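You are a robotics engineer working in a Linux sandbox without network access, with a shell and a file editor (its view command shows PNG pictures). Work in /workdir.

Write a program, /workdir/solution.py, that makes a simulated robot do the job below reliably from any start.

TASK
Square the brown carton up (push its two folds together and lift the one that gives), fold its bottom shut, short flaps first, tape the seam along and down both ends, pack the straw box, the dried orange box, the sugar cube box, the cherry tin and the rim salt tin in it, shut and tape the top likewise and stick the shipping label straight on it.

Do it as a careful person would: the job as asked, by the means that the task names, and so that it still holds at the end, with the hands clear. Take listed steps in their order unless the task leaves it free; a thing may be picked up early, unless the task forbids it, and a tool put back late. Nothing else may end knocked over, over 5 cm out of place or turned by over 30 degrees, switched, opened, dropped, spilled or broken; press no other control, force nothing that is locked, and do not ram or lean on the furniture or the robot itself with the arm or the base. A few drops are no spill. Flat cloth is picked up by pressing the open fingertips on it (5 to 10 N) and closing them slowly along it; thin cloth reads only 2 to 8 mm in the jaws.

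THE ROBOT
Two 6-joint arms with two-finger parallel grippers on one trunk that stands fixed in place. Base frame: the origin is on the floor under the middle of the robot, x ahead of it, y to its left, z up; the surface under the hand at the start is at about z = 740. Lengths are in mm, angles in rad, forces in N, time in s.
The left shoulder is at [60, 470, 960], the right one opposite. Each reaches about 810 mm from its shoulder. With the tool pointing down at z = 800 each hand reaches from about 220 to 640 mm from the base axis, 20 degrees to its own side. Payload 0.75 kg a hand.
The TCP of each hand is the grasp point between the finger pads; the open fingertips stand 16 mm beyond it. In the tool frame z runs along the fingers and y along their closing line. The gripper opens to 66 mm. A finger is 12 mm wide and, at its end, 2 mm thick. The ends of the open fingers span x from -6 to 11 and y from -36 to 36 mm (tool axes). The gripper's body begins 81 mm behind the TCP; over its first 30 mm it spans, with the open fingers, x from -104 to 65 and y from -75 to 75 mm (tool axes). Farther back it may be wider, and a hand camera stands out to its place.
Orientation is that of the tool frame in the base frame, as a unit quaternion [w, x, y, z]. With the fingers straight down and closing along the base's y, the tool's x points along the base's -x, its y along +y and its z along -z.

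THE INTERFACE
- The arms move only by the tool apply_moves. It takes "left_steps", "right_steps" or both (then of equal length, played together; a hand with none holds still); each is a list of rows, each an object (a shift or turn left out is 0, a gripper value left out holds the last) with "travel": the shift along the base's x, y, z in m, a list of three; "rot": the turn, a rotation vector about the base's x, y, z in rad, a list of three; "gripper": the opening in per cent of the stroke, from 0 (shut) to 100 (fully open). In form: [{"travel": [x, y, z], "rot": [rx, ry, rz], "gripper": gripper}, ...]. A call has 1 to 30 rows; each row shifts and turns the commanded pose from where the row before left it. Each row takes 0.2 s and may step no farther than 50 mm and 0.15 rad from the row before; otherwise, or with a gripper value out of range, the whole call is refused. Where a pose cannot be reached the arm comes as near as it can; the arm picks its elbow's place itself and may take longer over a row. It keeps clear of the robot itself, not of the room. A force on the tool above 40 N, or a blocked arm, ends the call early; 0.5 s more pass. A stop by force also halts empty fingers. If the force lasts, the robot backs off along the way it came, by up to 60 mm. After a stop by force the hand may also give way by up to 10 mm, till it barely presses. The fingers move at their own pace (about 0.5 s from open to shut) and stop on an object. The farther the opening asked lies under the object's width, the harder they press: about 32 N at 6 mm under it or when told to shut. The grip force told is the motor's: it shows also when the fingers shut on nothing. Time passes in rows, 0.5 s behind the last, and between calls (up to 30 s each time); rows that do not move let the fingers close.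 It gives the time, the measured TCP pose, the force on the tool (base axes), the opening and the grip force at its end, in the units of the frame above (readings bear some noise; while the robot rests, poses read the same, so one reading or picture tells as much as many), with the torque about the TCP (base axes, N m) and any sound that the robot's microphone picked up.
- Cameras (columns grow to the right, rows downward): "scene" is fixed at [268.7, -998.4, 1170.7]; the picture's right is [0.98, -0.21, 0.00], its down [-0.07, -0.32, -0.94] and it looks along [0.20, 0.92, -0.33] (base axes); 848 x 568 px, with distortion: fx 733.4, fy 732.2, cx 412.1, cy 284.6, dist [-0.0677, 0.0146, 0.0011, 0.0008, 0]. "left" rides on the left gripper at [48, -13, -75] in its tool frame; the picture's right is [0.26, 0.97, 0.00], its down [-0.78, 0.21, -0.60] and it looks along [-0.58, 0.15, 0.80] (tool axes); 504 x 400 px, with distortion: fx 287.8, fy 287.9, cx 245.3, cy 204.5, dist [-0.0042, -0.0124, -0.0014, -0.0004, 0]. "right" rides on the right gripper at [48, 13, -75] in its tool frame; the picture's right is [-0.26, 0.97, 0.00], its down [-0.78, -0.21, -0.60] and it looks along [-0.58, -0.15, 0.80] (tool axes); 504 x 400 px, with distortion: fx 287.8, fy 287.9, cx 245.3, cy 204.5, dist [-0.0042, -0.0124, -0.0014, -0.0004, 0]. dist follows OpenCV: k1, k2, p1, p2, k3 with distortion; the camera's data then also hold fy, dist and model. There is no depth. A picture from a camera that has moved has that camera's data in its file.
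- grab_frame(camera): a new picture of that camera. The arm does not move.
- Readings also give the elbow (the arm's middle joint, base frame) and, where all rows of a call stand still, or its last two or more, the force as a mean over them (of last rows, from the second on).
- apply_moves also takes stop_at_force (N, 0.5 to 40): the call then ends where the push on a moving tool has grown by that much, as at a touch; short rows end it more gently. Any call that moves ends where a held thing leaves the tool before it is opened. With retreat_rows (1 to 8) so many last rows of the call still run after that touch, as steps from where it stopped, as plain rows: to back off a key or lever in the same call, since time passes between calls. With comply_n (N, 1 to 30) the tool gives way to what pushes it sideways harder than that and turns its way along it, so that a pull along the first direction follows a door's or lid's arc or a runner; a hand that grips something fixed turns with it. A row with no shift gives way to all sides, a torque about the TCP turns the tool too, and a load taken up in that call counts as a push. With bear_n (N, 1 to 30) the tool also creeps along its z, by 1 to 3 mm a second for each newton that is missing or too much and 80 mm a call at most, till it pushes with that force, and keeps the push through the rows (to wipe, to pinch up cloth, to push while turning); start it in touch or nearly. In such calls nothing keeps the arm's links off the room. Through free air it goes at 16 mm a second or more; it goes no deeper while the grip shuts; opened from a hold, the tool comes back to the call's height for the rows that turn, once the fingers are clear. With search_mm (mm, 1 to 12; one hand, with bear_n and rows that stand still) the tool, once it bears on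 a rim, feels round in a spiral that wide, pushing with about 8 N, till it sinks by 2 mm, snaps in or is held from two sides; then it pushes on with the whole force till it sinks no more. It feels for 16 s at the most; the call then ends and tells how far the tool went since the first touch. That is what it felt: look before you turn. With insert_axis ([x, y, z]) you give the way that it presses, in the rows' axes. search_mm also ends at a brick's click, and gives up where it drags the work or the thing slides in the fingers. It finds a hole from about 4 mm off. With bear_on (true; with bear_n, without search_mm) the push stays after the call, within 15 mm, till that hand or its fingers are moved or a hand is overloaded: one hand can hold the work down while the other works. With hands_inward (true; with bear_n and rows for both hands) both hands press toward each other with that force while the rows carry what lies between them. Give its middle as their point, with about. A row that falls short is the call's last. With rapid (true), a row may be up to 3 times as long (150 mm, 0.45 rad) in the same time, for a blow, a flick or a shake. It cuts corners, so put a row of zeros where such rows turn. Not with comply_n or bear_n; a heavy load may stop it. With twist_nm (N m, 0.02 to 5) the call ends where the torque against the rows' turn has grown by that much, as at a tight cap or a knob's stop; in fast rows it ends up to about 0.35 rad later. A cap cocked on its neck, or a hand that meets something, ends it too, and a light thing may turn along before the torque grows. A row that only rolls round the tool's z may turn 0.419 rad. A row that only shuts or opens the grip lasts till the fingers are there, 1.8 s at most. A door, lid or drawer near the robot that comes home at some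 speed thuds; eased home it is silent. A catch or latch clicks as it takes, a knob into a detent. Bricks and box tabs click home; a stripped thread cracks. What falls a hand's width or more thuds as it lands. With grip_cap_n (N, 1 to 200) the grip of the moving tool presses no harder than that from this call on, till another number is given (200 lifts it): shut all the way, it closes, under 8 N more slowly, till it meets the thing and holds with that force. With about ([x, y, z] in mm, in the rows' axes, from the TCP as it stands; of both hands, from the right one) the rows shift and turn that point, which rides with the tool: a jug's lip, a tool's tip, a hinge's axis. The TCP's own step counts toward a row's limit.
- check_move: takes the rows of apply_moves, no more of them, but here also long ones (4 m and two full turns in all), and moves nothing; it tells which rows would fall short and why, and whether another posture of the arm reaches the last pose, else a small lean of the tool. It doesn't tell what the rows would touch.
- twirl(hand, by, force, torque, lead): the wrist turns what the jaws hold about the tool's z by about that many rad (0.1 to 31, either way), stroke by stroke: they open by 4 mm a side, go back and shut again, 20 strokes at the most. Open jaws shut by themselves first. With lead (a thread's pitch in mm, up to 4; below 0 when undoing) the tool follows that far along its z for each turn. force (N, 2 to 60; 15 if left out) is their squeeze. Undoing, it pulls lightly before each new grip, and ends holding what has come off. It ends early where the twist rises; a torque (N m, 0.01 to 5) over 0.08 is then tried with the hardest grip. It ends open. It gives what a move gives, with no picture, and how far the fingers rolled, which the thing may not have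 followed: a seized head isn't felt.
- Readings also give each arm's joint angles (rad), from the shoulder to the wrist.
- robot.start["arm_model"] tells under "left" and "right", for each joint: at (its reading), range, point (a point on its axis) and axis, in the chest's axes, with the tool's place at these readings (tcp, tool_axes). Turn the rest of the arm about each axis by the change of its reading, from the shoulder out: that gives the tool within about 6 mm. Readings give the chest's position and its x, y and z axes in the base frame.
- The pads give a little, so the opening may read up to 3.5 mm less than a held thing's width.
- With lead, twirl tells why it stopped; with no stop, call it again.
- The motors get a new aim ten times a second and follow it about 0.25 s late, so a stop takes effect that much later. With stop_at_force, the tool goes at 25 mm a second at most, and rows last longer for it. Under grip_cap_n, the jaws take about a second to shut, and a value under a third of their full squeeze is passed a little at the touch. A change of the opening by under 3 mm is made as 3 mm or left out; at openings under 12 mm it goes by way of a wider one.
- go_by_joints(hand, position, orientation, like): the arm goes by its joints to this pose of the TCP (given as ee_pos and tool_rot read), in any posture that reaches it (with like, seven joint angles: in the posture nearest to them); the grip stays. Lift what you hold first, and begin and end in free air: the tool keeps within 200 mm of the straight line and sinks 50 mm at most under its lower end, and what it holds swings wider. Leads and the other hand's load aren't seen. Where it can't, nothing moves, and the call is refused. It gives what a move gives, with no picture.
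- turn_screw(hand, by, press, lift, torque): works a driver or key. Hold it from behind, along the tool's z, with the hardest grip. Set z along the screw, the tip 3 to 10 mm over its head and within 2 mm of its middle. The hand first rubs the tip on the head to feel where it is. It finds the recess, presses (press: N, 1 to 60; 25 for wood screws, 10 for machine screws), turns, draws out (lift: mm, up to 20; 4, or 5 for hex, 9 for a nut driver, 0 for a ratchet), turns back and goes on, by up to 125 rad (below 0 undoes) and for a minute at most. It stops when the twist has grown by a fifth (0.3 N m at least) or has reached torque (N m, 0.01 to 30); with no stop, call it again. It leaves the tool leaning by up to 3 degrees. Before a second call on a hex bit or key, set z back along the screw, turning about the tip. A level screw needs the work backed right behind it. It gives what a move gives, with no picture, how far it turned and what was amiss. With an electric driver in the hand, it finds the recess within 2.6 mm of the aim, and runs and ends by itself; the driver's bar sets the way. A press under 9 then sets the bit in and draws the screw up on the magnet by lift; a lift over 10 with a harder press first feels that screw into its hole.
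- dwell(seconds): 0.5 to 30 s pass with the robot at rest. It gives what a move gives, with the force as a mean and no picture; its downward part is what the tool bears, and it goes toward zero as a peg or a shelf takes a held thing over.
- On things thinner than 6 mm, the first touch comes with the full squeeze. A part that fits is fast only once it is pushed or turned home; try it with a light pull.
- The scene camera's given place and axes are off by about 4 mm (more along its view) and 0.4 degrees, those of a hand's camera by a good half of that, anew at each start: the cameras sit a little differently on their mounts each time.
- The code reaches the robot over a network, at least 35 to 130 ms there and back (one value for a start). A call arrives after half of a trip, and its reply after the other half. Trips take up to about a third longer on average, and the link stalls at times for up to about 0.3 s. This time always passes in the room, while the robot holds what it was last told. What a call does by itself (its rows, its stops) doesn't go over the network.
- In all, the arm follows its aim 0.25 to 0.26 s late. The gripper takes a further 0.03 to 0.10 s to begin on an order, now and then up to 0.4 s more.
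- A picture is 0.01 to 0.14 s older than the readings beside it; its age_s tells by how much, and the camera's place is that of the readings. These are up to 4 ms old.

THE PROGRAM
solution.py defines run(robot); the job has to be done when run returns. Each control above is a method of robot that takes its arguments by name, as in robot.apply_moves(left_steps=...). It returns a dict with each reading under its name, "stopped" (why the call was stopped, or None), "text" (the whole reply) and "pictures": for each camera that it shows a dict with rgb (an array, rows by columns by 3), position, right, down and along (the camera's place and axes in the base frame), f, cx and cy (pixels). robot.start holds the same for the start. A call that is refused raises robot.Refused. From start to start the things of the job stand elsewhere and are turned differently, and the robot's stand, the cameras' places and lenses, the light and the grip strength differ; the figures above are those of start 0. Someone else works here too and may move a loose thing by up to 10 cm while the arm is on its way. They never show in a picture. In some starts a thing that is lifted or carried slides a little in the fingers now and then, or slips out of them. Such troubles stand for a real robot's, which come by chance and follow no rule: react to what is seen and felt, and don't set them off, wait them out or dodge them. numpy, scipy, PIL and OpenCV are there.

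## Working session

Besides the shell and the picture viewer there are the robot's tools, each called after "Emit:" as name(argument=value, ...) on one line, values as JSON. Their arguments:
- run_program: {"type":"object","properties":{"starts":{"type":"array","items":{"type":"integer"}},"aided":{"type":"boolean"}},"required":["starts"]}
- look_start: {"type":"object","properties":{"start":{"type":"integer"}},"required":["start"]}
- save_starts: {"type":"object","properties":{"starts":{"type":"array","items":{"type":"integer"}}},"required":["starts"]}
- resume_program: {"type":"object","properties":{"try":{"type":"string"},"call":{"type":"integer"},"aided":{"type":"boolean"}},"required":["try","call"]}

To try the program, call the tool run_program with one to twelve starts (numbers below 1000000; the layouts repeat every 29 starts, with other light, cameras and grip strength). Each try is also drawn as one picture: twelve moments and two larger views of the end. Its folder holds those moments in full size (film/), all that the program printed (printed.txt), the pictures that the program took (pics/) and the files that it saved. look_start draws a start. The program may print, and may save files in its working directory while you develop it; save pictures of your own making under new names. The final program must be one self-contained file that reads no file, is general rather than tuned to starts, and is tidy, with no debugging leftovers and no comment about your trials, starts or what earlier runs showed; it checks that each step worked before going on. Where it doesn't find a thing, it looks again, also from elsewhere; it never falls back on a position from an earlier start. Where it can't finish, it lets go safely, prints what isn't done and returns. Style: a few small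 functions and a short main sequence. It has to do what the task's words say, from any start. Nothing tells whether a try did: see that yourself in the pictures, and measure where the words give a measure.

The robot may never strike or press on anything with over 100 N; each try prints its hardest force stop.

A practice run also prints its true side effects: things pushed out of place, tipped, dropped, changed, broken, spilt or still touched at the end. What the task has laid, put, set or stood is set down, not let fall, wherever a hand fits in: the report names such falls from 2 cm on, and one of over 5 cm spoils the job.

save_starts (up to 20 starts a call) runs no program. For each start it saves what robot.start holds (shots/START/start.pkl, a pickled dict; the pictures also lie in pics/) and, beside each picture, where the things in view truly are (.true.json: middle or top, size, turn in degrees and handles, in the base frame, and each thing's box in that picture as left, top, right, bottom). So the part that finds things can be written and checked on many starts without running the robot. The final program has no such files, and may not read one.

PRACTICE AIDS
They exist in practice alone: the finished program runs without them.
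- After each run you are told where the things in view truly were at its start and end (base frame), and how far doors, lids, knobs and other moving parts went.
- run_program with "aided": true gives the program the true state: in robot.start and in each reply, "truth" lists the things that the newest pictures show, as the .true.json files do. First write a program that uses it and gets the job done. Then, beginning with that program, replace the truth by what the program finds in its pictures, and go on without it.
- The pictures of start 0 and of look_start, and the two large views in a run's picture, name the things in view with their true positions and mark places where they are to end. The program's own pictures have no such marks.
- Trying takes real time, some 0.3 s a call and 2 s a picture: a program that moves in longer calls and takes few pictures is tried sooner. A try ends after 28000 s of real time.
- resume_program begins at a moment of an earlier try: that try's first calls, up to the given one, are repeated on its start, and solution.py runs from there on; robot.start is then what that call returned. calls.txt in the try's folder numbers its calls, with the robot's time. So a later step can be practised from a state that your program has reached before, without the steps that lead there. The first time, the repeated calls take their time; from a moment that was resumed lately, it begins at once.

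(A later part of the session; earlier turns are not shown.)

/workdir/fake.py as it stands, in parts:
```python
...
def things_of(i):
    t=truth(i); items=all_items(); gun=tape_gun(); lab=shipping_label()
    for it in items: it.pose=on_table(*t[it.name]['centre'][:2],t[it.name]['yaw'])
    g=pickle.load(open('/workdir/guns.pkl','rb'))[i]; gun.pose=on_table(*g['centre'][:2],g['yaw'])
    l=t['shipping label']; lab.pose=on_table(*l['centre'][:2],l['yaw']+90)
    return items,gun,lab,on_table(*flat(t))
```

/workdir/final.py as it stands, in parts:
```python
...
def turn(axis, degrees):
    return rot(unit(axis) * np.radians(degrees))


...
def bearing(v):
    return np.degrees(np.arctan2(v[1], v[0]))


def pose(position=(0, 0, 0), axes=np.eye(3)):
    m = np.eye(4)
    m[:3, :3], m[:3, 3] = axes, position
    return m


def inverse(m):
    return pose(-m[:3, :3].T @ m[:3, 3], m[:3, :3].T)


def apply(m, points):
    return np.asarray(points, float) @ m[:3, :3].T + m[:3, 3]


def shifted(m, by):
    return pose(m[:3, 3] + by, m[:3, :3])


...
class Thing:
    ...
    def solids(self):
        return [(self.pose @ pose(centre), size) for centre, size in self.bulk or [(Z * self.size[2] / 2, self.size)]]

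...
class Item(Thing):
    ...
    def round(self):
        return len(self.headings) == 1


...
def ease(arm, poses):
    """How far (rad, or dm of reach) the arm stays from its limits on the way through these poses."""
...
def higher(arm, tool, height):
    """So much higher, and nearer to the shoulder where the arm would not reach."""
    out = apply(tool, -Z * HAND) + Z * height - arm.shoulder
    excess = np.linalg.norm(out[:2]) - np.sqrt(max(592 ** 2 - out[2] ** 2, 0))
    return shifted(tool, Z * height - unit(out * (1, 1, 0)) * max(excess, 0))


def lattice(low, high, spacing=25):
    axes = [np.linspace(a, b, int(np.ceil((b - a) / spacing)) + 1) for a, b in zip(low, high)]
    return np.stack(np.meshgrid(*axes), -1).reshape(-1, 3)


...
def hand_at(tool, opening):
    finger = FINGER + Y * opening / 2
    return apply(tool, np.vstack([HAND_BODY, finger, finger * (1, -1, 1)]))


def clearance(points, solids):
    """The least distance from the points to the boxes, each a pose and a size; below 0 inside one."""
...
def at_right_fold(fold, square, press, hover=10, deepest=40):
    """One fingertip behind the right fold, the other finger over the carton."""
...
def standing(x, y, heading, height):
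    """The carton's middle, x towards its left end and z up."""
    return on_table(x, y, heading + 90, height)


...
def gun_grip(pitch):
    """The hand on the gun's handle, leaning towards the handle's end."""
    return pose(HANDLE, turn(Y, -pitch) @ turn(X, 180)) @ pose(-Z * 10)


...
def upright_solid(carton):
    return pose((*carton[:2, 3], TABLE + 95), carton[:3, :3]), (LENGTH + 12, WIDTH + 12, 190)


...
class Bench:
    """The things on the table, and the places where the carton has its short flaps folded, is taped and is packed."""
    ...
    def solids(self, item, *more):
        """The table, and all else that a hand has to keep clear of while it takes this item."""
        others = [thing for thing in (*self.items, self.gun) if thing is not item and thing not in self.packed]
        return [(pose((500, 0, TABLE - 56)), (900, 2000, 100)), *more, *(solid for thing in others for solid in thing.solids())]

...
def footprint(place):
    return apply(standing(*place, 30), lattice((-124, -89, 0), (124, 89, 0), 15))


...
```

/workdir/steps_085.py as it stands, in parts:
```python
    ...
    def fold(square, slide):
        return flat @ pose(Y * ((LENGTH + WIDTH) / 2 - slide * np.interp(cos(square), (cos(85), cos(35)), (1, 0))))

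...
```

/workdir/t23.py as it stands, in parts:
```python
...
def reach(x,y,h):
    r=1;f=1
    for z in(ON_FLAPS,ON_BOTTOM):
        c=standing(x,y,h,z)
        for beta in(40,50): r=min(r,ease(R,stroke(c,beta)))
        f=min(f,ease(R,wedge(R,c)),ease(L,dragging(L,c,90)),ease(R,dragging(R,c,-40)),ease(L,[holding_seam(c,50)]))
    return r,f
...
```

```bash
cd /workdir && export OMP_NUM_THREADS=1 OPENBLAS_NUM_THREADS=1; cat > t29.py <<'E'
from t23 import *
def way(arm,gun,askew, draw):
    lying = gun @ pose(HANDLE + Z * 29, turn(Z, askew)) @ pose(-HANDLE)
    swivelling = [lying @ pose(NOSE, turn(Y, a)) @ pose(-NOSE) @ gun_grip(12 + a) for a in np.linspace(0, HANG - 12, 5)]
    steeper = [lying @ pose(NOSE - X * draw * a, turn(Y, HANG - 12 + a)) @ pose(-NOSE) @ gun_grip(HANG) for a in (9, 18, 26)]
    return [shifted(swivelling[0], Z * 45), *swivelling, *steeper, higher(arm, steeper[-1], 60)]
for i,pl in ((9,(440,-10,62)),(9,(430,0,64)),(5,(375,0,69)),(17,(390,-10,67)),(1,(390,-10,67))):
    b=Bench.__new__(Bench); b.items,b.gun,b.label,b.flat=things_of(i)
    print(i,pl,np.round(reach(*pl),2),round(clearance(footprint(pl), b.gun.solids())))
    for draw in (2.5,4,5.5):
        print('  ',draw,' | '.join('%d: %.2f %s'%(a,ease(R,w),[round(clearance(hand_at(t,46),[upright_solid(standing(*pl,0))])) for t in (w[1],w[5],w[8],w[9])]) for a in (0,8,15,22) for w in [way(R,b.gun.pose,a,draw)]))
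E
python3 t29.py
```

```text
9 (440, -10, 62) [0.1  0.32] 54
   2.5 0: -1.00 [4, 16, 64, 83] | 8: -1.00 [8, 8, 59, 80] | 15: -1.00 [8, 10, 54, 78] | 22: -1.00 [8, 10, 50, 76]
   4 0: 0.13 [4, 16, 45, 68] | 8: 0.13 [8, 8, 47, 69] | 15: 0.13 [8, 10, 49, 70] | 22: 0.08 [8, 10, 46, 71]
   5.5 0: 0.37 [4, 16, 41, 65] | 8: 0.32 [8, 8, 44, 71] | 15: 0.20 [8, 10, 48, 76] | 22: 0.08 [8, 10, 52, 81]
9 (430, 0, 64) [0.08 0.31] 65
   2.5 0: -1.00 [18, 27, 76, 95] | 8: -1.00 [20, 22, 71, 93] | 15: -1.00 [22, 21, 66, 89] | 22: -1.00 [21, 23, 62, 87]
   4 0: 0.13 [18, 27, 57, 79] | 8: 0.13 [20, 22, 59, 80] | 15: 0.13 [22, 21, 61, 81] | 22: 0.08 [21, 23, 59, 82]
   5.5 0: 0.37 [18, 27, 54, 75] | 8: 0.32 [20, 22, 56, 80] | 15: 0.20 [22, 21, 59, 85] | 22: 0.08 [21, 23, 63, 89]
5 (375, 0, 69) [0.32 0.44] 50
   2.5 0: 0.36 [34, 34, 76, 96] | 8: 0.30 [34, 33, 72, 91] | 15: 0.20 [37, 33, 70, 88] | 22: 0.09 [42, 29, 67, 84]
   4 0: 0.44 [34, 34, 73, 90] | 8: 0.32 [34, 33, 70, 89] | 15: 0.21 [37, 33, 68, 90] | 22: 0.10 [42, 29, 66, 91]
   5.5 0: 0.48 [34, 34, 69, 95] | 8: 0.35 [34, 33, 71, 100] | 15: 0.23 [37, 33, 74, 105] | 22: 0.11 [42, 29, 77, 110]
17 (390, -10, 67) [0.32 0.44] 77
   2.5 0: 0.39 [31, 42, 91, 109] | 8: 0.33 [36, 38, 86, 104] | 15: 0.28 [38, 38, 82, 101] | 22: 0.25 [38, 39, 78, 97]
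   4 0: 0.52 [31, 42, 73, 92] | 8: 0.49 [36, 38, 74, 93] | 15: 0.39 [38, 38, 76, 93] | 22: 0.28 [38, 39, 75, 93]
   5.5 0: 0.58 [31, 42, 70, 87] | 8: 0.53 [36, 38, 72, 92] | 15: 0.42 [38, 38, 71, 97] | 22: 0.30 [38, 39, 72, 101]
1 (390, -10, 67) [0.32 0.44] 94
   2.5 0: -1.00 [45, 76, 121, 114] | 8: -1.00 [42, 68, 115, 111] | 15: -1.00 [44, 61, 110, 108] | 22: -1.00 [49, 57, 105, 105]
   4 0: 0.04 [45, 76, 91, 102] | 8: -1.00 [42, 68, 89, 103] | 15: -1.00 [44, 61, 89, 104] | 22: -1.00 [49, 57, 89, 104]
   5.5 0: 0.19 [45, 76, 69, 89] | 8: 0.18 [42, 68, 75, 94] | 15: 0.06 [44, 61, 82, 99] | 22: -1.00 [49, 57, 83, 103]
```

```bash
cd /workdir && ls runs/094_start41 | grep -v "^p_" ; cat runs/094_start41/printed.txt | head -20; cat > t30.py <<'E'
import glob,re,numpy as np
for f in sorted(glob.glob('runs/09[2-4]_*/log.txt')):
    last={}
    for l in open(f):
        m=re.match(r'#(\d+) (.{6}) (\w+) true \[([^\]]*)\] (\S+) tilt (\S+) (STALE)?',l)
        if m and not m[7]:
            p=np.array(eval(m[4])); k=m[2]
            if m[3]=='seen' and k in last and last[k][1]=='seen' and np.linalg.norm(p-last[k][0])>8: print(f[5:17],k,last[k][2],'->',m[1],np.round(p-last[k][0]))
            last[k]=p,m[3],m[1]
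E
python3 t30.py
```

```text
calls.txt
film
film.png
load.pkl
log.txt
marks.pkl
pics
printed.txt
solution.py
label off by 4.2321151478969625 0.7256965118513863
The carton is packed, taped and labelled. ['taped2 at call 515']
094_start34/ cherry 116 -> 506 [-4.  7.  0.]
094_start48/ straw  53 -> 305 [ 3. 24.  0.]
```

```bash
cd /workdir && export OMP_NUM_THREADS=1 OPENBLAS_NUM_THREADS=1; cat > t31.py <<'E'
from t23 import *
for i in range(29):
    b=Bench.__new__(Bench); b.items,b.gun,b.label,b.flat=things_of(i)
    carton=b.flat @ pose(Y * (LENGTH + WIDTH) / 2) @ lying(2); fold = carton @ inverse(lying(2))
    room=[clearance(hand_at(at_right_fold(fold@pose((a,5,TABLE-fold[2,3])), 2, -12), STROKE), b.gun.solids()) for a in (0,-30)]
    pts=np.vstack([apply(c,lattice(-np.array(s)/2,np.array(s)/2,10)) for c,s in b.gun.solids()])
    print(i,'gun rel',np.round(apply(inverse(b.flat),b.gun.pose[:3,3])[:2]),'room',np.round(room),'feeder',[round(clearance(pts-Y*d,b.label.solids())) for d in (0,30)],'label rel',np.round(b.label.pose[:2,3]-b.gun.pose[:2,3]))
E
python3 t31.py
```

```text
0 gun rel [  45. -322.] room [16. 28.] feeder [31, 1] label rel [  45. -133.]
1 gun rel [ 116. -276.] room [12. 11.] feeder [125, 97] label rel [-144. -208.]
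2 gun rel [  40. -309.] room [ 8. 27.] feeder [44, 14] label rel [  50. -146.]
3 gun rel [  52. -300.] room [21. 34.] feeder [48, 18] label rel [  38. -155.]
4 gun rel [ 146. -250.] room [ 1. 17.] feeder [83, 55] label rel [ -17. -180.]
5 gun rel [  45. -311.] room [23. 26.] feeder [61, 31] label rel [ 113. -190.]
6 gun rel [  56. -267.] room [ 4. -5.] feeder [91, 65] label rel [ -93. -210.]
7 gun rel [  37. -307.] room [13. 27.] feeder [32, 2] label rel [  53. -148.]
8 gun rel [  53. -329.] room [24. 37.] feeder [4, -24] label rel [  37. -126.]
9 gun rel [  47. -317.] room [23. 35.] feeder [15, -14] label rel [  43. -138.]
10 gun rel [  55. -339.] room [24. 39.] feeder [-5, -33] label rel [  35. -116.]
11 gun rel [ -62. -263.] room [-20. -21.] feeder [91, 61] label rel [ 104. -227.]
12 gun rel [ 159. -266.] room [27. 34.] feeder [74, 46] label rel [-159. -140.]
13 gun rel [   4. -361.] room [34. 29.] feeder [66, 40] label rel [ -76. -153.]
14 gun rel [  46. -344.] room [23. 29.] feeder [5, -25] label rel [  44. -111.]
15 gun rel [  48. -310.] room [15. 31.] feeder [40, 10] label rel [  42. -145.]
16 gun rel [  97. -270.] room [22. 24.] feeder [74, 44] label rel [ -83. -180.]
17 gun rel [ 182. -239.] room [19. 43.] feeder [55, 30] label rel [ -43. -195.]
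18 gun rel [  38. -301.] room [18. 28.] feeder [21, -7] label rel [  52. -154.]
19 gun rel [  47. -317.] room [16. 31.] feeder [33, 3] label rel [  43. -138.]
20 gun rel [  39. -314.] room [ 9. 26.] feeder [37, 7] label rel [  51. -141.]
21 gun rel [ 113. -247.] room [-7. -6.] feeder [96, 69] label rel [ -15. -204.]
22 gun rel [  93. -277.] room [30. 38.] feeder [95, 66] label rel [  82. -192.]
23 gun rel [  39. -309.] room [23. 27.] feeder [59, 30] label rel [-119. -130.]
24 gun rel [  27. -278.] room [-8. 21.] feeder [91, 62] label rel [ -27. -215.]
25 gun rel [  54. -327.] room [27. 28.] feeder [59, 30] label rel [ -15. -191.]
26 gun rel [ 185. -242.] room [33. 43.] feeder [46, 16] label rel [  32. -198.]
27 gun rel [  45. -298.] room [15. 31.] feeder [51, 21] label rel [  45. -157.]
28 gun rel [   2. -301.] room [-1. 17.] feeder [29, 3] label rel [  72. -163.]
```

```bash
cd /workdir && ls runs | tail -8; for r in runs/095_* runs/096_*; do echo $r; cat $r/printed.txt | cut -c1-130 | head -50; done; sed -n 1,40p runs/095_start41/solution.py | tail -16; cat tp.py
```

```text
094_start45
094_start46
094_start48
094_start51
094_start52
094_start56
095_start41
096_start41
runs/095_start41
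#234 to [-152   55   10] beta 44 roller -156 54 across -6 psi 10 F 7 -8 e [1. 1. 5.] #234  front [351.0, -136.0, 876.0] -34.0 90 i
#238 to [-136   55   10] beta 44 roller -140 63 across -5 psi 10 F -7 -2 e [-0. -1. -5.] #238  =
#239 to [-136   55   10] beta 44 roller -141 64 across -5 psi 11 F -10 -2 e [ 3. -2. -5.] #239  =
  #240 >> ['heard: rip']
#240 to [-136    8   12] beta 44 roller -139 17 across -5 psi 13 F -7 -11 e [ 4. -2. -4.] #240  =
#241 to [-108  -15   16] beta 44 roller -114 -11 across -6 psi 16 F -4 2 e [ 1. -1.  0.] #241  =
  #242 >> ['heard: rip']
#242 to [-108  -12   16] beta 44 roller -115 -11 across -7 psi 17 F -3 10 e [2. 0. 2.] #242  =
  #243 >> ['heard: rip']
#243 to [-60 -12  20] beta 44 roller -72 -11 across -5 psi 21 F -2 7 e [-1.  0.  1.] #243  =
  #249 >> ['heard: rip, rip, rip, rip']
#249 to [110 -12  52] beta 43 roller 98 -11 across -1 psi 53 F -8 -1 e [ 0.  0. -3.] #249  =
== mark end at call 249
  #250 >> ['heard: rip']
#250 to [116 -12  54] beta 44 roller 105 -11 across -2 psi 55 F -8 -0 e [ 1. -1. -3.] #250  =
#251 to [146 -10  55] beta 44 roller 140 -9 across -2 psi 54 F -9 -6 e [2. 1. 3.] #251  =
#252 to [146   0  55] beta 44 roller 140 -1 across -2 psi 54 F 2 0 e [2. 1. 4.] #252  =
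  #253 >> ['heard: rip']
#253 to [136   0  55] beta 44 roller 132 5 across -3 psi 53 F 13 -4 e [0. 0. 2.] #253  =
#254 to [146   0  55] beta 43 roller 143 3 across -2 psi 53 F -9 -6 e [1. 1. 4.] #254  =
#255 to [146   5  55] beta 43 roller 143 10 across 0 psi 52 F 1 -1 e [1. 2. 2.] #255  =
#256 to [136   5  55] beta 43 roller 132 13 across -0 psi 52 F 17 -3 e [-2. -0.  0.] #256  front [351.0, -136.0, 876.0] -34.0 90 i
#257 to [146   5  55] beta 44 roller 144 9 across -2 psi 52 F -11 -6 e [1. 0. 4.] #257  =
#258 to [146  10  55] beta 43 roller 145 15 across 1 psi 52 F 2 0 e [2. 1. 3.] #258  =
#259 to [136  10  55] beta 43 roller 132 19 across -0 psi 52 F 13 -6 e [-1.  0. -1.] #259  =
#260 to [146  10  55] beta 43 roller 144 14 across -2 psi 52 F -10 -6 e [1. 1. 4.] #260  =
#261 to [146  15  55] beta 43 roller 146 20 across 1 psi 51 F 1 -0 e [1. 1. 4.] #261  =
#262 to [136  15  55] beta 43 roller 134 25 across -1 psi 51 F 15 -4 e [-1. -1. -1.] #262  front [352.0, -135.0, 876.0] -34.0 90 i
#263 to [146  15  55] beta 43 roller 145 19 across -0 psi 52 F -10 -6 e [ 1. -0.  4.] #263  =
#264 to [146  20  55] beta 43 roller 145 25 across 0 psi 51 F 2 0 e [1. 1. 4.] #264  =
  #265 >> ['heard: rip']
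#265 to [136  20  55] beta 43 roller 132 29 across 1 psi 52 F 8 -7 e [-1. -1. -0.] #265  =
#266 to [146  20  55] beta 43 roller 145 24 across -1 psi 52 F -11 -7 e [ 1. -0.  5.] #266  =
#267 to [146  26  55] beta 43 roller 146 30 across -1 psi 51 F 2 -1 e [2. 1. 5.] #267  =
#268 to [136  26  55] beta 43 roller 133 35 across -1 psi 51 F 13 -4 e [-2. -1. -1.] #268  =
#269 to [146  26  55] beta 43 roller 145 30 across -0 psi 52 F -10 -7 e [1. 0. 3.] #269  =
#270 to [136  26  55] beta 43 roller 134 36 across -1 psi 51 F 14 -4 e [-2. -1. -1.] #270  =
#271 to [136  15  55] beta 42 roller 134 29 across 1 psi 50 F 5 -11 e [-4. -2. -3.] #271  =
  #272 >> ['heard: rip']
#272 to [136  40  55] beta 43 roller 133 44 across -1 psi 51 F 6 0 e [-5. -2.  6.] #272  =
#273 to [136  68  55] beta 43 roller 132 74 across 0 psi 51 F 6 1 e [-4. -2.  4.] #273  =
runs/096_start41
#234 to [-152   55   10] beta 43 roller -155 50 across -2 psi 10 F 6 -8 e [0. 1. 4.] #234  front [351.0, -136.0, 876.0] -34.0 90 i
#236 to [-136   55   10] beta 43 roller -139 56 across -1 psi 10 F -6 -1 e [-1. -1. -2.] #236  =
#237 to [-136   55   10] beta 42 roller -139 58 across -1 psi 11 F -9 -2 e [ 3. -2. -2.] #237  =
  #238 >> ['heard: rip']
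#238 to [-136    8   12] beta 43 roller -138 12 across -2 psi 13 F -7 -11 e [ 4. -2. -3.] #238  =
#239 to [-108  -15   16] beta 44 roller -111 -14 across -5 psi 16 F -4 1 e [ 2. -1. -1.] #239  =
  #240 >> ['heard: rip']
#240 to [-108  -12   16] beta 44 roller -111 -11 across -4 psi 16 F -3 8 e [1. 0. 0.] #240  =
  #241 >> ['heard: rip']
#241 to [-60 -12  20] beta 44 roller -68 -11 across -4 psi 21 F -2 4 e [ 0. -0. -1.] #241  =
  #247 >> ['heard: rip, rip, rip, rip, rip']
#247 to [110 -12  52] beta 43 roller 106 -10 across 0 psi 51 F -8 -2 e [ 0.  0. -2.] #247  front [352.0, -136.0, 876.0] -34.0 90 i
#248 to [116 -12  54] beta 43 roller 110 -11 across -1 psi 54 F -10 -1 e [ 1. -0. -3.] #248  front [351.0, -136.0, 876.0] -34.0 90
#249 to [128 -10  55] beta 43 roller 121 -9 across 3 psi 55 F -4 -3 e [-0.  0. -3.] #249  front [352.0, -136.0, 876.0] -34.0 90 in
#250 to [131  -7  55] beta 43 roller 125 -4 across 2 psi 54 F -5 -2 e [-2.  0. -2.] #250  =
#251 to [134  -3  55] beta 42 roller 126 -4 across 3 psi 54 F -7 -5 e [-4. -1.  0.] #251  =
#252 to [135   1  55] beta 43 roller 124 -6 across -1 psi 55 F 3 0 e [-6. -1.  5.] #252  =
#253 to [136   3  55] beta 43 roller 126 -4 across 1 psi 55 F 6 2 e [-3. -0.  5.] #253  =
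#254 to [136   8  55] beta 42 roller 126 -3 across 1 psi 55 F 7 4 e [-3.  0.  8.] #254  front [352.0, -135.0, 876.0] -34.0 90 in [
#255 to [136  13  55] beta 42 roller 126 -4 across 0 psi 56 F 9 6 e [-0.  1. 12.] #255  =
#256 to [136  18  55] beta 42 roller 125 -4 across -0 psi 57 F 11 8 e [ 0.  1. 16.] #256  =
#257 to [136  24  55] beta 42 roller 126 -4 across -1 psi 57 F 8 10 e [ 2.  1. 21.] #257  =
#258 to [136  40  55] beta 40 roller 126 -4 across -1 psi 59 F 13 15 e [ 6.  0. 30.] #258  =
#259 to [136  60  55] beta 39 roller 124 51 across 13 psi 56 F 3 -0 e [-4. -1.  4.] #259  front [360.0, -143.0, 876.0] -33.0 90 in
#260 to [156 -35  38] beta 38 roller 153 -38 across 13 psi 37 F 1 -9 e [-0. -1.  2.] #260  =
    lift(rig, left)
    aside = shifted(holding_seam(carton, 20), carton[:3, 1] * -65)
    rig.go(left, shifted(aside, Z * 14))
    press(rig, left, aside, 12)
    roll([(0, -12, 28), (110, -12, 52)], -Z * 7, 60)
    rig.mark('end')
    roll([(116,-12,54)],-Z*7)
    roll([(120,-18,55),(END+10,-10,55)])
    for d in (0,5,10,15,20,26):
        roll([(END+10,d,55)])
        roll([(END,d,55)]*4,-ahead*5)
        roll([(END+10,d,55)]*2)
    roll([(END,26,55)]*4,-ahead*6)
    roll([(END,15,55)],-ahead*6)
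    roll([(END,40,55)],-ahead*6)
    roll([(END,68,55)],-ahead*6)
import re,sys,glob
for f in sorted(glob.glob(f'runs/{sys.argv[1]}_start*/log.txt')):
    row=''; heard=''
    for l in open(f):
        if 'heard:' in l: heard=''.join(w.strip()[0] for w in re.search(r"heard: ([^']*)'",l)[1].split(','))
        if 'in hand' in l: row=f.split('/')[1][-2:]+' '; heard=''
        m=re.match(r'#\d+ to \[\s*(\S+)\s+(\S+)\s+(\S+)\] beta (\S+) roller (\S+) (\S+) across (\S+) psi (\S+) F (\S+) (\S+)',l)
        if m:
            a,d=int(m[1]),int(m[2])
            if (a,d) in((-136,55),(-136,8),(137,16),(136,16),(136,68),(110,-12)) or len(sys.argv)>2: row+=f'|{m[5]},{m[6]} F{m[9]},{m[10]} '+(f'x{m[7]} ' if a==110 else '')
            row+=heard.upper()+(' ' if heard else ''); heard=''
        if l.startswith('rips'): print(row+heard.upper(),l.split()[1]); row=''
        if l.startswith(('Trying','Stopped')) and row: print(row,l[:60].strip()); row=''
```

```bash
cd /workdir && grep -n "shippi" runs/094_start35/log.txt | cut -c1-170 | head; for s in 45 56; do echo; grep -n "Trying\|Stopped\|>>" runs/094_start$s/log.txt | grep -v "heard" | cut -c1-260 | head -12; done; cat > t32.py <<'E'
from t23 import *
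for i in range(29):
    items,gun,label,flat=things_of(i)
    print(i,np.round(apply(inverse(flat),label.pose[:3,3])[:2]),round(bearing(flat[:3,0])),round(label.pose[1,3]-flat[1,3]),end=' | ')
E
python3 t32.py; grep -n "Trying\|Stopped\|>>" runs/094_start31/log.txt | grep -v heard | cut -c1-300| tail -5;  grep -n "Trying\|Stopped\|>>" runs/094_start35/log.txt | grep -v heard | cut -c1-300| tail -6
```

```text
8:#72 shippi seen true [442.0, -594.0, 815.0] -56.0 tilt 0  est [ 689.4 -266.7   -1.5] score 0.65 m 0.43
231:#552 shippi seen true [442.0, -594.0, 815.0] -56.0 tilt 0  est [ 690.6 -264.6   -2.7] score 0.55 m 0.36
238:Trying again, as the shipping label is not where it should be.
239:#577 shippi seen true [442.0, -594.0, 815.0] -56.0 tilt 0  est [ 689.6 -264.7   -2.6] score 0.56 m 0.31
246:Trying again, as the shipping label is not where it should be.
247:#600 shippi seen true [442.0, -594.0, 815.0] -56.0 tilt 0  est [ 690.  -264.1   -2.7] score 0.57 m 0.32

24:Trying again, as the carton's folds did not give.
32:Trying again, as the carton's folds did not give.
161:  #409 >> ["left hand out of reach, approached as far as the arm can: row 1 (row 1: the arm would meet the robot's body; short by 3.0 mm and 0.017 rad)"]
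162:Trying again, as a move was cut short (out of reach).
171:  #450 >> ["left hand out of reach, approached as far as the arm can: row 2 (row 2: the arm would meet the robot's body; short by 10.0 mm and 0.0 rad)"]
172:Trying again, as a move was cut short (out of reach).
180:  #487 >> ["left hand out of reach, approached as far as the arm can: row 2 (row 2: the arm would meet the robot's body; short by 12.0 mm and 0.0 rad)"]
181:Trying again, as a move was cut short (out of reach).
189:  #515 >> ["left hand out of reach, approached as far as the arm can: row 2 (row 2: the arm would meet the robot's body; short by 12.0 mm and 0.0 rad)"]
190:Trying again, as a move was cut short (out of reach).
201:  #576 >> ["left hand out of reach, approached as far as the arm can: row 2 (row 2: the arm would meet the robot's body; short by 11.0 mm and 0.0 rad)"]
202:Stopped, as a move was cut short (out of reach). Not done: packing the five things; shutting and taping the top; sticking the label on.

24:Trying again, as the carton's folds did not give.
157:  #390 >> ["left hand out of reach, approached as far as the arm can: row 1 (row 1: the arm would meet the robot's body; short by 3.0 mm and 0.0 rad)"]
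158:Trying again, as a move was cut short (out of reach).
166:  #421 >> ["left hand out of reach, approached as far as the arm can: row 1 (row 1: the arm would meet the robot's body; short by 4.0 mm and 0.0 rad)"]
167:Trying again, as a move was cut short (out of reach).
175:  #450 >> ["left hand out of reach, approached as far as the arm can: row 1 (row 1: the arm would meet the robot's body; short by 3.0 mm and 0.0 rad)"]
176:Trying again, as a move was cut short (out of reach).
186:  #500 >> ["left hand out of reach, approached as far as the arm can: row 2 (row 2: the arm would meet the robot's body; short by 11.0 mm and 0.0 rad)"]
187:Trying again, as a move was cut short (out of reach).
195:  #530 >> ["left hand out of reach, approached as far as the arm can: row 2 (row 2: the arm would meet the robot's body; short by 12.0 mm and 0.0 rad)"]
196:Stopped, as a move was cut short (out of reach). Not done: packing the five things; shutting and taping the top; sticking the label on.
0 [  90. -455.] 0 -455 | 1 [ -46. -470.] 5 -472 | 2 [  90. -455.] 0 -455 | 3 [  90. -455.] 0 -455 | 4 [ 122. -430.] 2 -425 | 5 [ 105. -524.] 15 -479 | 6 [ -82. -450.] 13 -457 | 7 [  90. -455.] 0 -455 | 8 [  90. -455.] 0 -455 | 9 [  90. -455.] 0 -455 | 10 [  90. -455.] 0 -455 | 11 [ -72. -513.] 27 -490 | 12 [  41. -442.] -15 -438 | 13 [-112. -487.] 16 -499 | 14 [  90. -455.] 0 -455 | 15 [  90. -455.] 0 -455 | 16 [  23. -454.] -3 -454 | 17 [ 201. -437.] -18 -478 | 18 [  90. -455.] 0 -455 | 19 [  90. -455.] 0 -455 | 20 [  90. -455.] 0 -455 | 21 [  98. -451.] 0 -451 | 22 [ 179. -468.] -1 -471 | 23 [-101. -416.] 10 -427 | 24 [ -12. -491.] 3 -491 | 25 [ -10. -508.] 15 -493 | 26 [ 265. -427.] -14 -479 | 27 [  90. -455.] 0 -455 | 28 [  54. -472.] 7 -462 | 108:  #280 >> ['left hand out of reach, approached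 as far as the arm can: row 18 (row 18: the arm is stretched; short by 4.0 mm and 0.035 rad)']
109:Trying again, as a move was cut short (out of reach).
197:  #497 >> ['stopped in row 4 (left hand): the held thing left the tool; the commanded pose is now the measured one']
198:Trying again, as a move was cut short (stopped in row 4 (left hand): the held thing left the tool; the commanded pose is now the measured one).
308:Stopped, as the shipping label lies askew. Not done: sticking the label on.
258:  #612 >> ['hardest press of base, trunk or arm so far: 32 N']
259:  #613 >> ['hardest press of base, trunk or arm so far: 32 N']
260:  #614 >> ['hardest press of base, trunk or arm so far: 32 N']
261:  #615 >> ['hardest press of base, trunk or arm so far: 32 N']
262:  #616 >> ['hardest press of base, trunk or arm so far: 32 N']
263:  #617 >> ['hardest press of base, trunk or arm so far: 32 N']
```

```bash
cd /workdir && sed -n 98,112p runs/094_start31/log.txt | cut -c1-200; sed -n 276,284p runs/094_start31/calls.txt | cut -c1-200; sed -n 246,258p runs/094_start35/log.txt | cut -c1-240;  tail -5 runs/094_start35/log.txt | cut -c1-240; sed -n 606,622p runs/094_start35/calls.txt | cut -c1-200; sed -n 290,308p runs/094_start31/log.txt | cut -c1-200
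```

```text
#261 to [156 -35  38] beta 44 roller 150 -33 across 5 psi 37 F -3 -10 e [-3.  1. -2.] #261  =
  #262 >> ['heard: snap']
rips 8 True
#266 back gun [535.0, -314.0, 948.0] 4.0 59 801.0 grip at [-55.8 -16.3 -15.2] beta 46.5 w 21.9 F 31.2 e [-0. -0.  8.] [ 0.04  1.74 -2.89] 
  #267 >> ['stopped in row 4 (right hand): the held thing left the tool; the commanded pose is now the measured one']
Trying again, as a move was cut short (stopped in row 4 (right hand): the held thing left the tool; the commanded pose is now the measured one).
#272 back gun [535.0, -314.0, 948.0] 4.0 59 801.0 grip at [-62.3 -17.2 -13.3] beta 47.2 w 0.0 F 24.3 e [-2. -2. 15.] [ 0.04  1.74 -2.9 ] STALE
#273 nose down gun [395.0, -386.0, 769.0] 21.0 0 740.0 grip at [112.7  13.3  98.3] beta 13.3 w 0.0 F 24.2 e [ 3.  1. 10.] [-0.09  0.76 -2.81] 
#275 lying gun [368.0, -412.0, 769.0] 21.0 0 740.0 grip at [114.9  38.4   1.1] beta 12.3 w 0.0 F 23.6 e [-1.  0.  1.] [-0.13  0.46 -2.73] 
#277 let go gun [359.0, -424.0, 769.0] 18.0 0 740.0 grip at [121.4  55.1 142.6] beta 12.0 w 45.8 F 0.1 e [-5.  1. -0.] [-0.08  0.87 -2.8 ] 
  #280 >> ['left hand out of reach, approached as far as the arm can: row 18 (row 18: the arm is stretched; short by 4.0 mm and 0.035 rad)']
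Trying again, as a move was cut short (out of reach).
#290 located [428.1 -83.4 877. ] 58.8 sq 91.5 [90 90 90 90] m 0.76 | #290  front [383.0, -152.0, 876.0] -30.0 90 in [426.0, -77.0, 921.0] -30.0 kB=90 fB=90 fT=2 lB=90 lw=87.7 rB=90 rw=87.7
#291 above =
#296 wedged front [383.0, -152.0, 876.0] -30.0 90 in [426.0, -77.0, 921.0] -30.0 kB=90 fB=90 lB=90 lw=87.7 rB=90 rw=87.7
276 553.1 s apply_moves
277 555.2 s apply_moves
278 556.3 s apply_moves
279 557.9 s apply_moves
280 562.3 s apply_moves
281 563.1 s apply_moves
282 564.3 s apply_moves
283 565.1 s apply_moves
284 566.2 s apply_moves
Trying again, as the shipping label is not where it should be.
#600 shippi seen true [442.0, -594.0, 815.0] -56.0 tilt 0  est [ 690.  -264.1   -2.7] score 0.57 m 0.32
askew -15 20 25 0.17355255031523997
  #603 >> ['the right wrist leant on something, up to 6 N']
  #604 >> ['the right wrist leant on something, up to 13 N']
  #605 >> ['the right wrist leant on something, up to 16 N']
  #606 >> ['the right wrist leant on something, up to 22 N']
  #607 >> ['the right wrist leant on something, up to 25 N']
  #608 >> ['the right wrist leant on something, up to 30 N']
  #609 >> ['the right wrist leant on something, up to 43 N', 'hardest press of base, trunk or arm so far: 32 N', 'stopped in row 1 (right hand): the arm was blocked (hand on something outside); the commanded pose is now the measured one']
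Stopped, as a move was cut short (stopped in row 1 (right hand): the arm was blocked (hand on something outside); the commanded pose is now the measured one). Not done: sticking the label on.
  #611 >> ['the right wrist leant on something, up to 6 N', 'hardest press of base, trunk or arm so far: 32 N']
  #612 >> ['hardest press of base, trunk or arm so far: 32 N']
  #614 >> ['hardest press of base, trunk or arm so far: 32 N']
  #615 >> ['hardest press of base, trunk or arm so far: 32 N']
  #616 >> ['hardest press of base, trunk or arm so far: 32 N']
  #617 >> ['hardest press of base, trunk or arm so far: 32 N']
DONE
606 1162.6 s apply_moves
607 1164.3 s apply_moves
608 1165.1 s apply_moves
609 1166.4 s apply_moves
610 1166.5 s grab_frame
611 1167.4 s apply_moves
612 1168.5 s apply_moves
613 1169.5 s apply_moves
614 1171.8 s apply_moves
615 1172.7 s go_by_joints
616 1175.5 s go_by_joints
617 1176.8 s apply_moves
#719 label laid [364.0, -88.0, 862.0] 59.0 tilt 3 [845.0, 879.0]   e [ 2. -1.  0.] F [2. 1. 3.] [-0.  0.  2.]
#719  l p[329 -74 990] e[-1.9 -0.8 -3.3] er[ 0.3  0.  -0.4] F[0 0 2] w43.9 q[ 1.1  0.5  1.3 -0.3  0.7  0.5]
#725 label dabbed [364.0, -88.0, 861.0] 59.0 tilt 1 [845.0, 877.0] {}  e [ 1. -2. -2.] F [-1.  0.  3.] [-0.  4. 15.]
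#731 label dabbed [364.0, -89.0, 860.0] 59.0 tilt 0 [845.0, 875.0] {}  e [ 1. -3. -3.] F [ 0. -1.  2.] [ 1. -4. 18.]
#737 label dabbed [364.0, -89.0, 860.0] 59.0 tilt 0 [845.0, 875.0] {}  e [ 1. -2. -3.] F [-1. -2.  2.] [ 1. -1. 20.]
#738 label opened [362.0, -88.0, 861.0] 59.0 tilt 0 [845.0, 877.0]   e [-0. -1. -0.] F [11.  5. -3.] [-0. -1. 19.]
#739 label drawn [370.0, -92.0, 846.0] 59.0 tilt 0 [845.0, 847.0]   e [-0. -2. -0.] F [-2.  0. -5.] [ 0.  0. 18.]
#739  l p[367 -96 864] e[ 0.5 -1.1  0.6] er[-0.3 -0.2 -0.4] F[ 0  0 18] w43.9 q[ 1.1  0.7  1.3 -0.3  0.4  0.5]
#747 label dabbed [370.0, -92.0, 845.0] 59.0 tilt 0 [845.0, 845.0] {}  e [ 1. -0.  1.] F [5. 1. 4.] [ 1. -2. 18.]
#754 label dabbed [370.0, -93.0, 845.0] 59.0 tilt 0 [845.0, 845.0] {}  e [ 1. -0.  0.] F [4. 1. 1.] [-2.  5. 15.]
#761 label dabbed [370.0, -93.0, 845.0] 59.0 tilt 0 [845.0, 845.0] {}  e [ 1. -1.  0.] F [3. 0. 1.] [-2.  5. 18.]
#766 label dabbed [370.0, -93.0, 845.0] 59.0 tilt 0 [845.0, 845.0] {}  e [ 1. -1.  0.] F [3. 2. 1.] [-1.  2. 16.]
#771 label dabbed [370.0, -92.0, 845.0] 59.0 tilt 0 [845.0, 845.0] {}  e [ 0. -1.  1.] F [3. 0. 1.] [-2.  6. 13.]
#776 label dabbed [370.0, -92.0, 845.0] 59.0 tilt 0 [845.0, 845.0] {}  e [ 0. -1.  0.] F [ 3. -0.  1.] [-1.  1. 18.]
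label [ 8.79 14.11 -9.47  0.55] 0.9775280898876404
label off by 16.625858237158695 9.466612805380297
#783 label end [370.0, -92.0, 845.0] 59.0 tilt 0 [845.0, 845.0]   e [-1.  1.  1.] F [-7. -3. -2.] [ 1. -1.  4.]
#783  front [391.0, -135.0, 792.0] 158.0 90 in [423.0, -55.0, 748.0] 158.0 kB=90 kT=90 fT=90 lT=90 rB=90 rT=90 rw=87.8
Stopped, as the shipping label lies askew. Not done: sticking the label on.
```

```bash
cd /workdir && cat t26.py; python3 t26.py 094_start31 262 283 0 | cut -c1-200; grep -h "seen\|let go" runs/094_start*/log.txt | grep "tape g\|let go gun" | cut -c1-75 | awk '{$1="";print}' | sed 's/tape g seen true/S/; s/let go gun/  ->/; s/tilt.*//; s/, 769.0//; s/\.0//g' | cut -c1-28 | tr '\n' ' ' | sed 's/  S/\nS/g' | awk '/->/' | cut -c1-70
```

```text
import pickle,sys,numpy as np
np.set_printoptions(precision=2,suppress=True,linewidth=200)
r,a,b,arm=sys.argv[1],int(sys.argv[2]),int(sys.argv[3]),int(sys.argv[4])
calls=[l.split() for l in open(f'runs/{r}/calls.txt') if l.split()[0].isdigit()]
f=open(f'runs/{r}/load.pkl','rb')
for c in calls:
    if c[3]=='apply_moves':
        d=pickle.load(f)
        if a<=int(c[0])<=b: print(c[0],'q',d[arm][1],'err deg',np.degrees(d[arm][2]-d[arm][1]),d[arm][4])
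    if int(c[0])>b: break
262 q [0.65 0.6  1.54 1.48 0.86 1.17] err deg [-0.24 -0.48  0.6   2.02  0.26 -0.61] [ 1.1 -0.6 22.7]
263 q [0.65 0.6  1.54 1.48 0.86 1.17] err deg [-0.24 -0.48  0.6   2.02  0.26 -0.61] [ 0.7 -0.9 22.5]
264 q [0.65 0.6  1.54 1.48 0.86 1.17] err deg [-0.24 -0.48  0.6   2.02  0.26 -0.61] [ 0.   0.1 22. ]
265 q [0.65 0.6  1.54 1.48 0.86 1.17] err deg [-0.24 -0.48  0.6   2.02  0.38 -0.61] [ 0.3 -0.1 21.6]
266 q [0.65 0.6  1.54 1.48 0.86 1.17] err deg [-0.24 -0.48  0.6   2.02  0.38 -0.61] [-0.8 -0.1 22.1]
267 q [0.65 0.6  1.54 1.48 0.86 1.17] err deg [-0.24 -0.42  0.6   2.25  0.38 -0.61] [-1.6  1.8  1.7]
268 q [0.65 0.6  1.54 1.48 0.86 1.17] err deg [-0.24 -0.48  0.6   2.13  0.38 -0.61] [-1.2  0.5  0.1]
270 q [0.65 0.6  1.54 1.48 0.86 1.17] err deg [-0.24 -0.42  0.6   2.13  0.38 -0.61] [-1.8  0.   0.1]
271 q [0.65 0.6  1.54 1.48 0.86 1.17] err deg [-0.24 -0.42  0.54  2.13  0.38 -0.61] [-0.8  0.2  0. ]
272 q [0.65 0.6  1.54 1.48 0.86 1.17] err deg [-0.24 -0.42  0.54  2.13  0.38 -0.61] [-1.2  0.3  0.6]
273 q [0.65 0.6  1.54 1.48 0.86 1.17] err deg [-0.24 -0.42  0.54  2.02  0.49 -0.61] [-1.1  0.1 -0.4]
274 q [0.65 0.6  1.54 1.48 0.86 1.17] err deg [-0.24 -0.42  0.54  2.02  0.49 -0.61] [-0.3  0.4 -0.1]
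275 q [0.65 0.6  1.54 1.48 0.86 1.17] err deg [-0.24 -0.42  0.54  2.02  0.49 -0.61] [-0.5  0.2 -0.7]
276 q [0.65 0.6  1.54 1.48 0.86 1.17] err deg [-0.24 -0.42  0.54  2.02  0.49 -0.61] [ 0.3  0.  -0.1]
277 q [0.65 0.6  1.54 1.48 0.86 1.17] err deg [-0.24 -0.42  0.54  2.02  0.49 -0.61] [-0.3  0.5 -0.8]
278 q [0.65 0.6  1.54 1.48 0.86 1.17] err deg [-0.24 -0.59 -0.77  2.65  0.61 -0.26] [ 0.6  0.1 -4.7]
279 q [0.65 0.46 1.42 1.27 0.91 1.5 ] err deg [-0.24 -1.04 -4.29  2.52  0.04  0.93] [ 1.8 -1.  -4. ]
280 q [0.59 0.37 0.96 0.68 1.71 0.37] err deg [ -0.62  16.49 -40.59  10.48  18.37  17.6 ] [-4.8  2.3 -0.9]
281 q [0.58 0.66 0.25 0.87 2.03 0.67] err deg [ 0.    0.29 -0.74  0.    0.17  0.11] [-3.7  2.7 -0.5]
282 q [0.58 0.45 0.64 0.81 1.92 0.53] err deg [-0.    0.88  1.02 -0.16 -0.08 -0.46] [12.9 -7.4  6. ]
283 q [0.58 0.45 0.64 0.81 1.92 0.53] err deg [-0.    0.77  1.02 -0.16 -0.19 -0.46] [11.3 -6.9  5.7]
S [514, -363] 5     -> [517, -369] -6 0 740 g
S [517, -369] -6     -> [521, -372] -5 0 740 g
S [514, -313] 5     -> [359, -424] 18 0 740 g
S [359, -424] 18     -> [378, -400] 28 0 740 g
S [378, -400] 28     -> [379, -402] 28 0 740 g
S [493, -229] -6     -> [491, -231] -5 0 740 g
S [538, -410] -3     -> [540, -409] -6 0 740 g
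S [540, -409] -6     -> [537, -408] -6 0 740 g
S [570, -216] -7     -> [565, -216] 5 0 740 gr
S [542, -404] -7     -> [555, -413] -15 0 740 
S [555, -413] -15     -> [544, -410] -15 0 740 
S [469, -310] 2     -> [467, -308] 2 0 740 gr
S [414, -413] 5     -> [408, -402] 20 0 740 g
S [408, -402] 20     -> [410, -403] 20 0 740 g
S [472, -295] 11     -> [483, -301] 3 0 740 gr
S [506, -306] -7     -> [508, -309] -7 0 740 g
S [508, -309] -7     -> [509, -308] -7 0 740 g
S [464, -313] 5     -> [468, -313] 5 0 740 gr 
```

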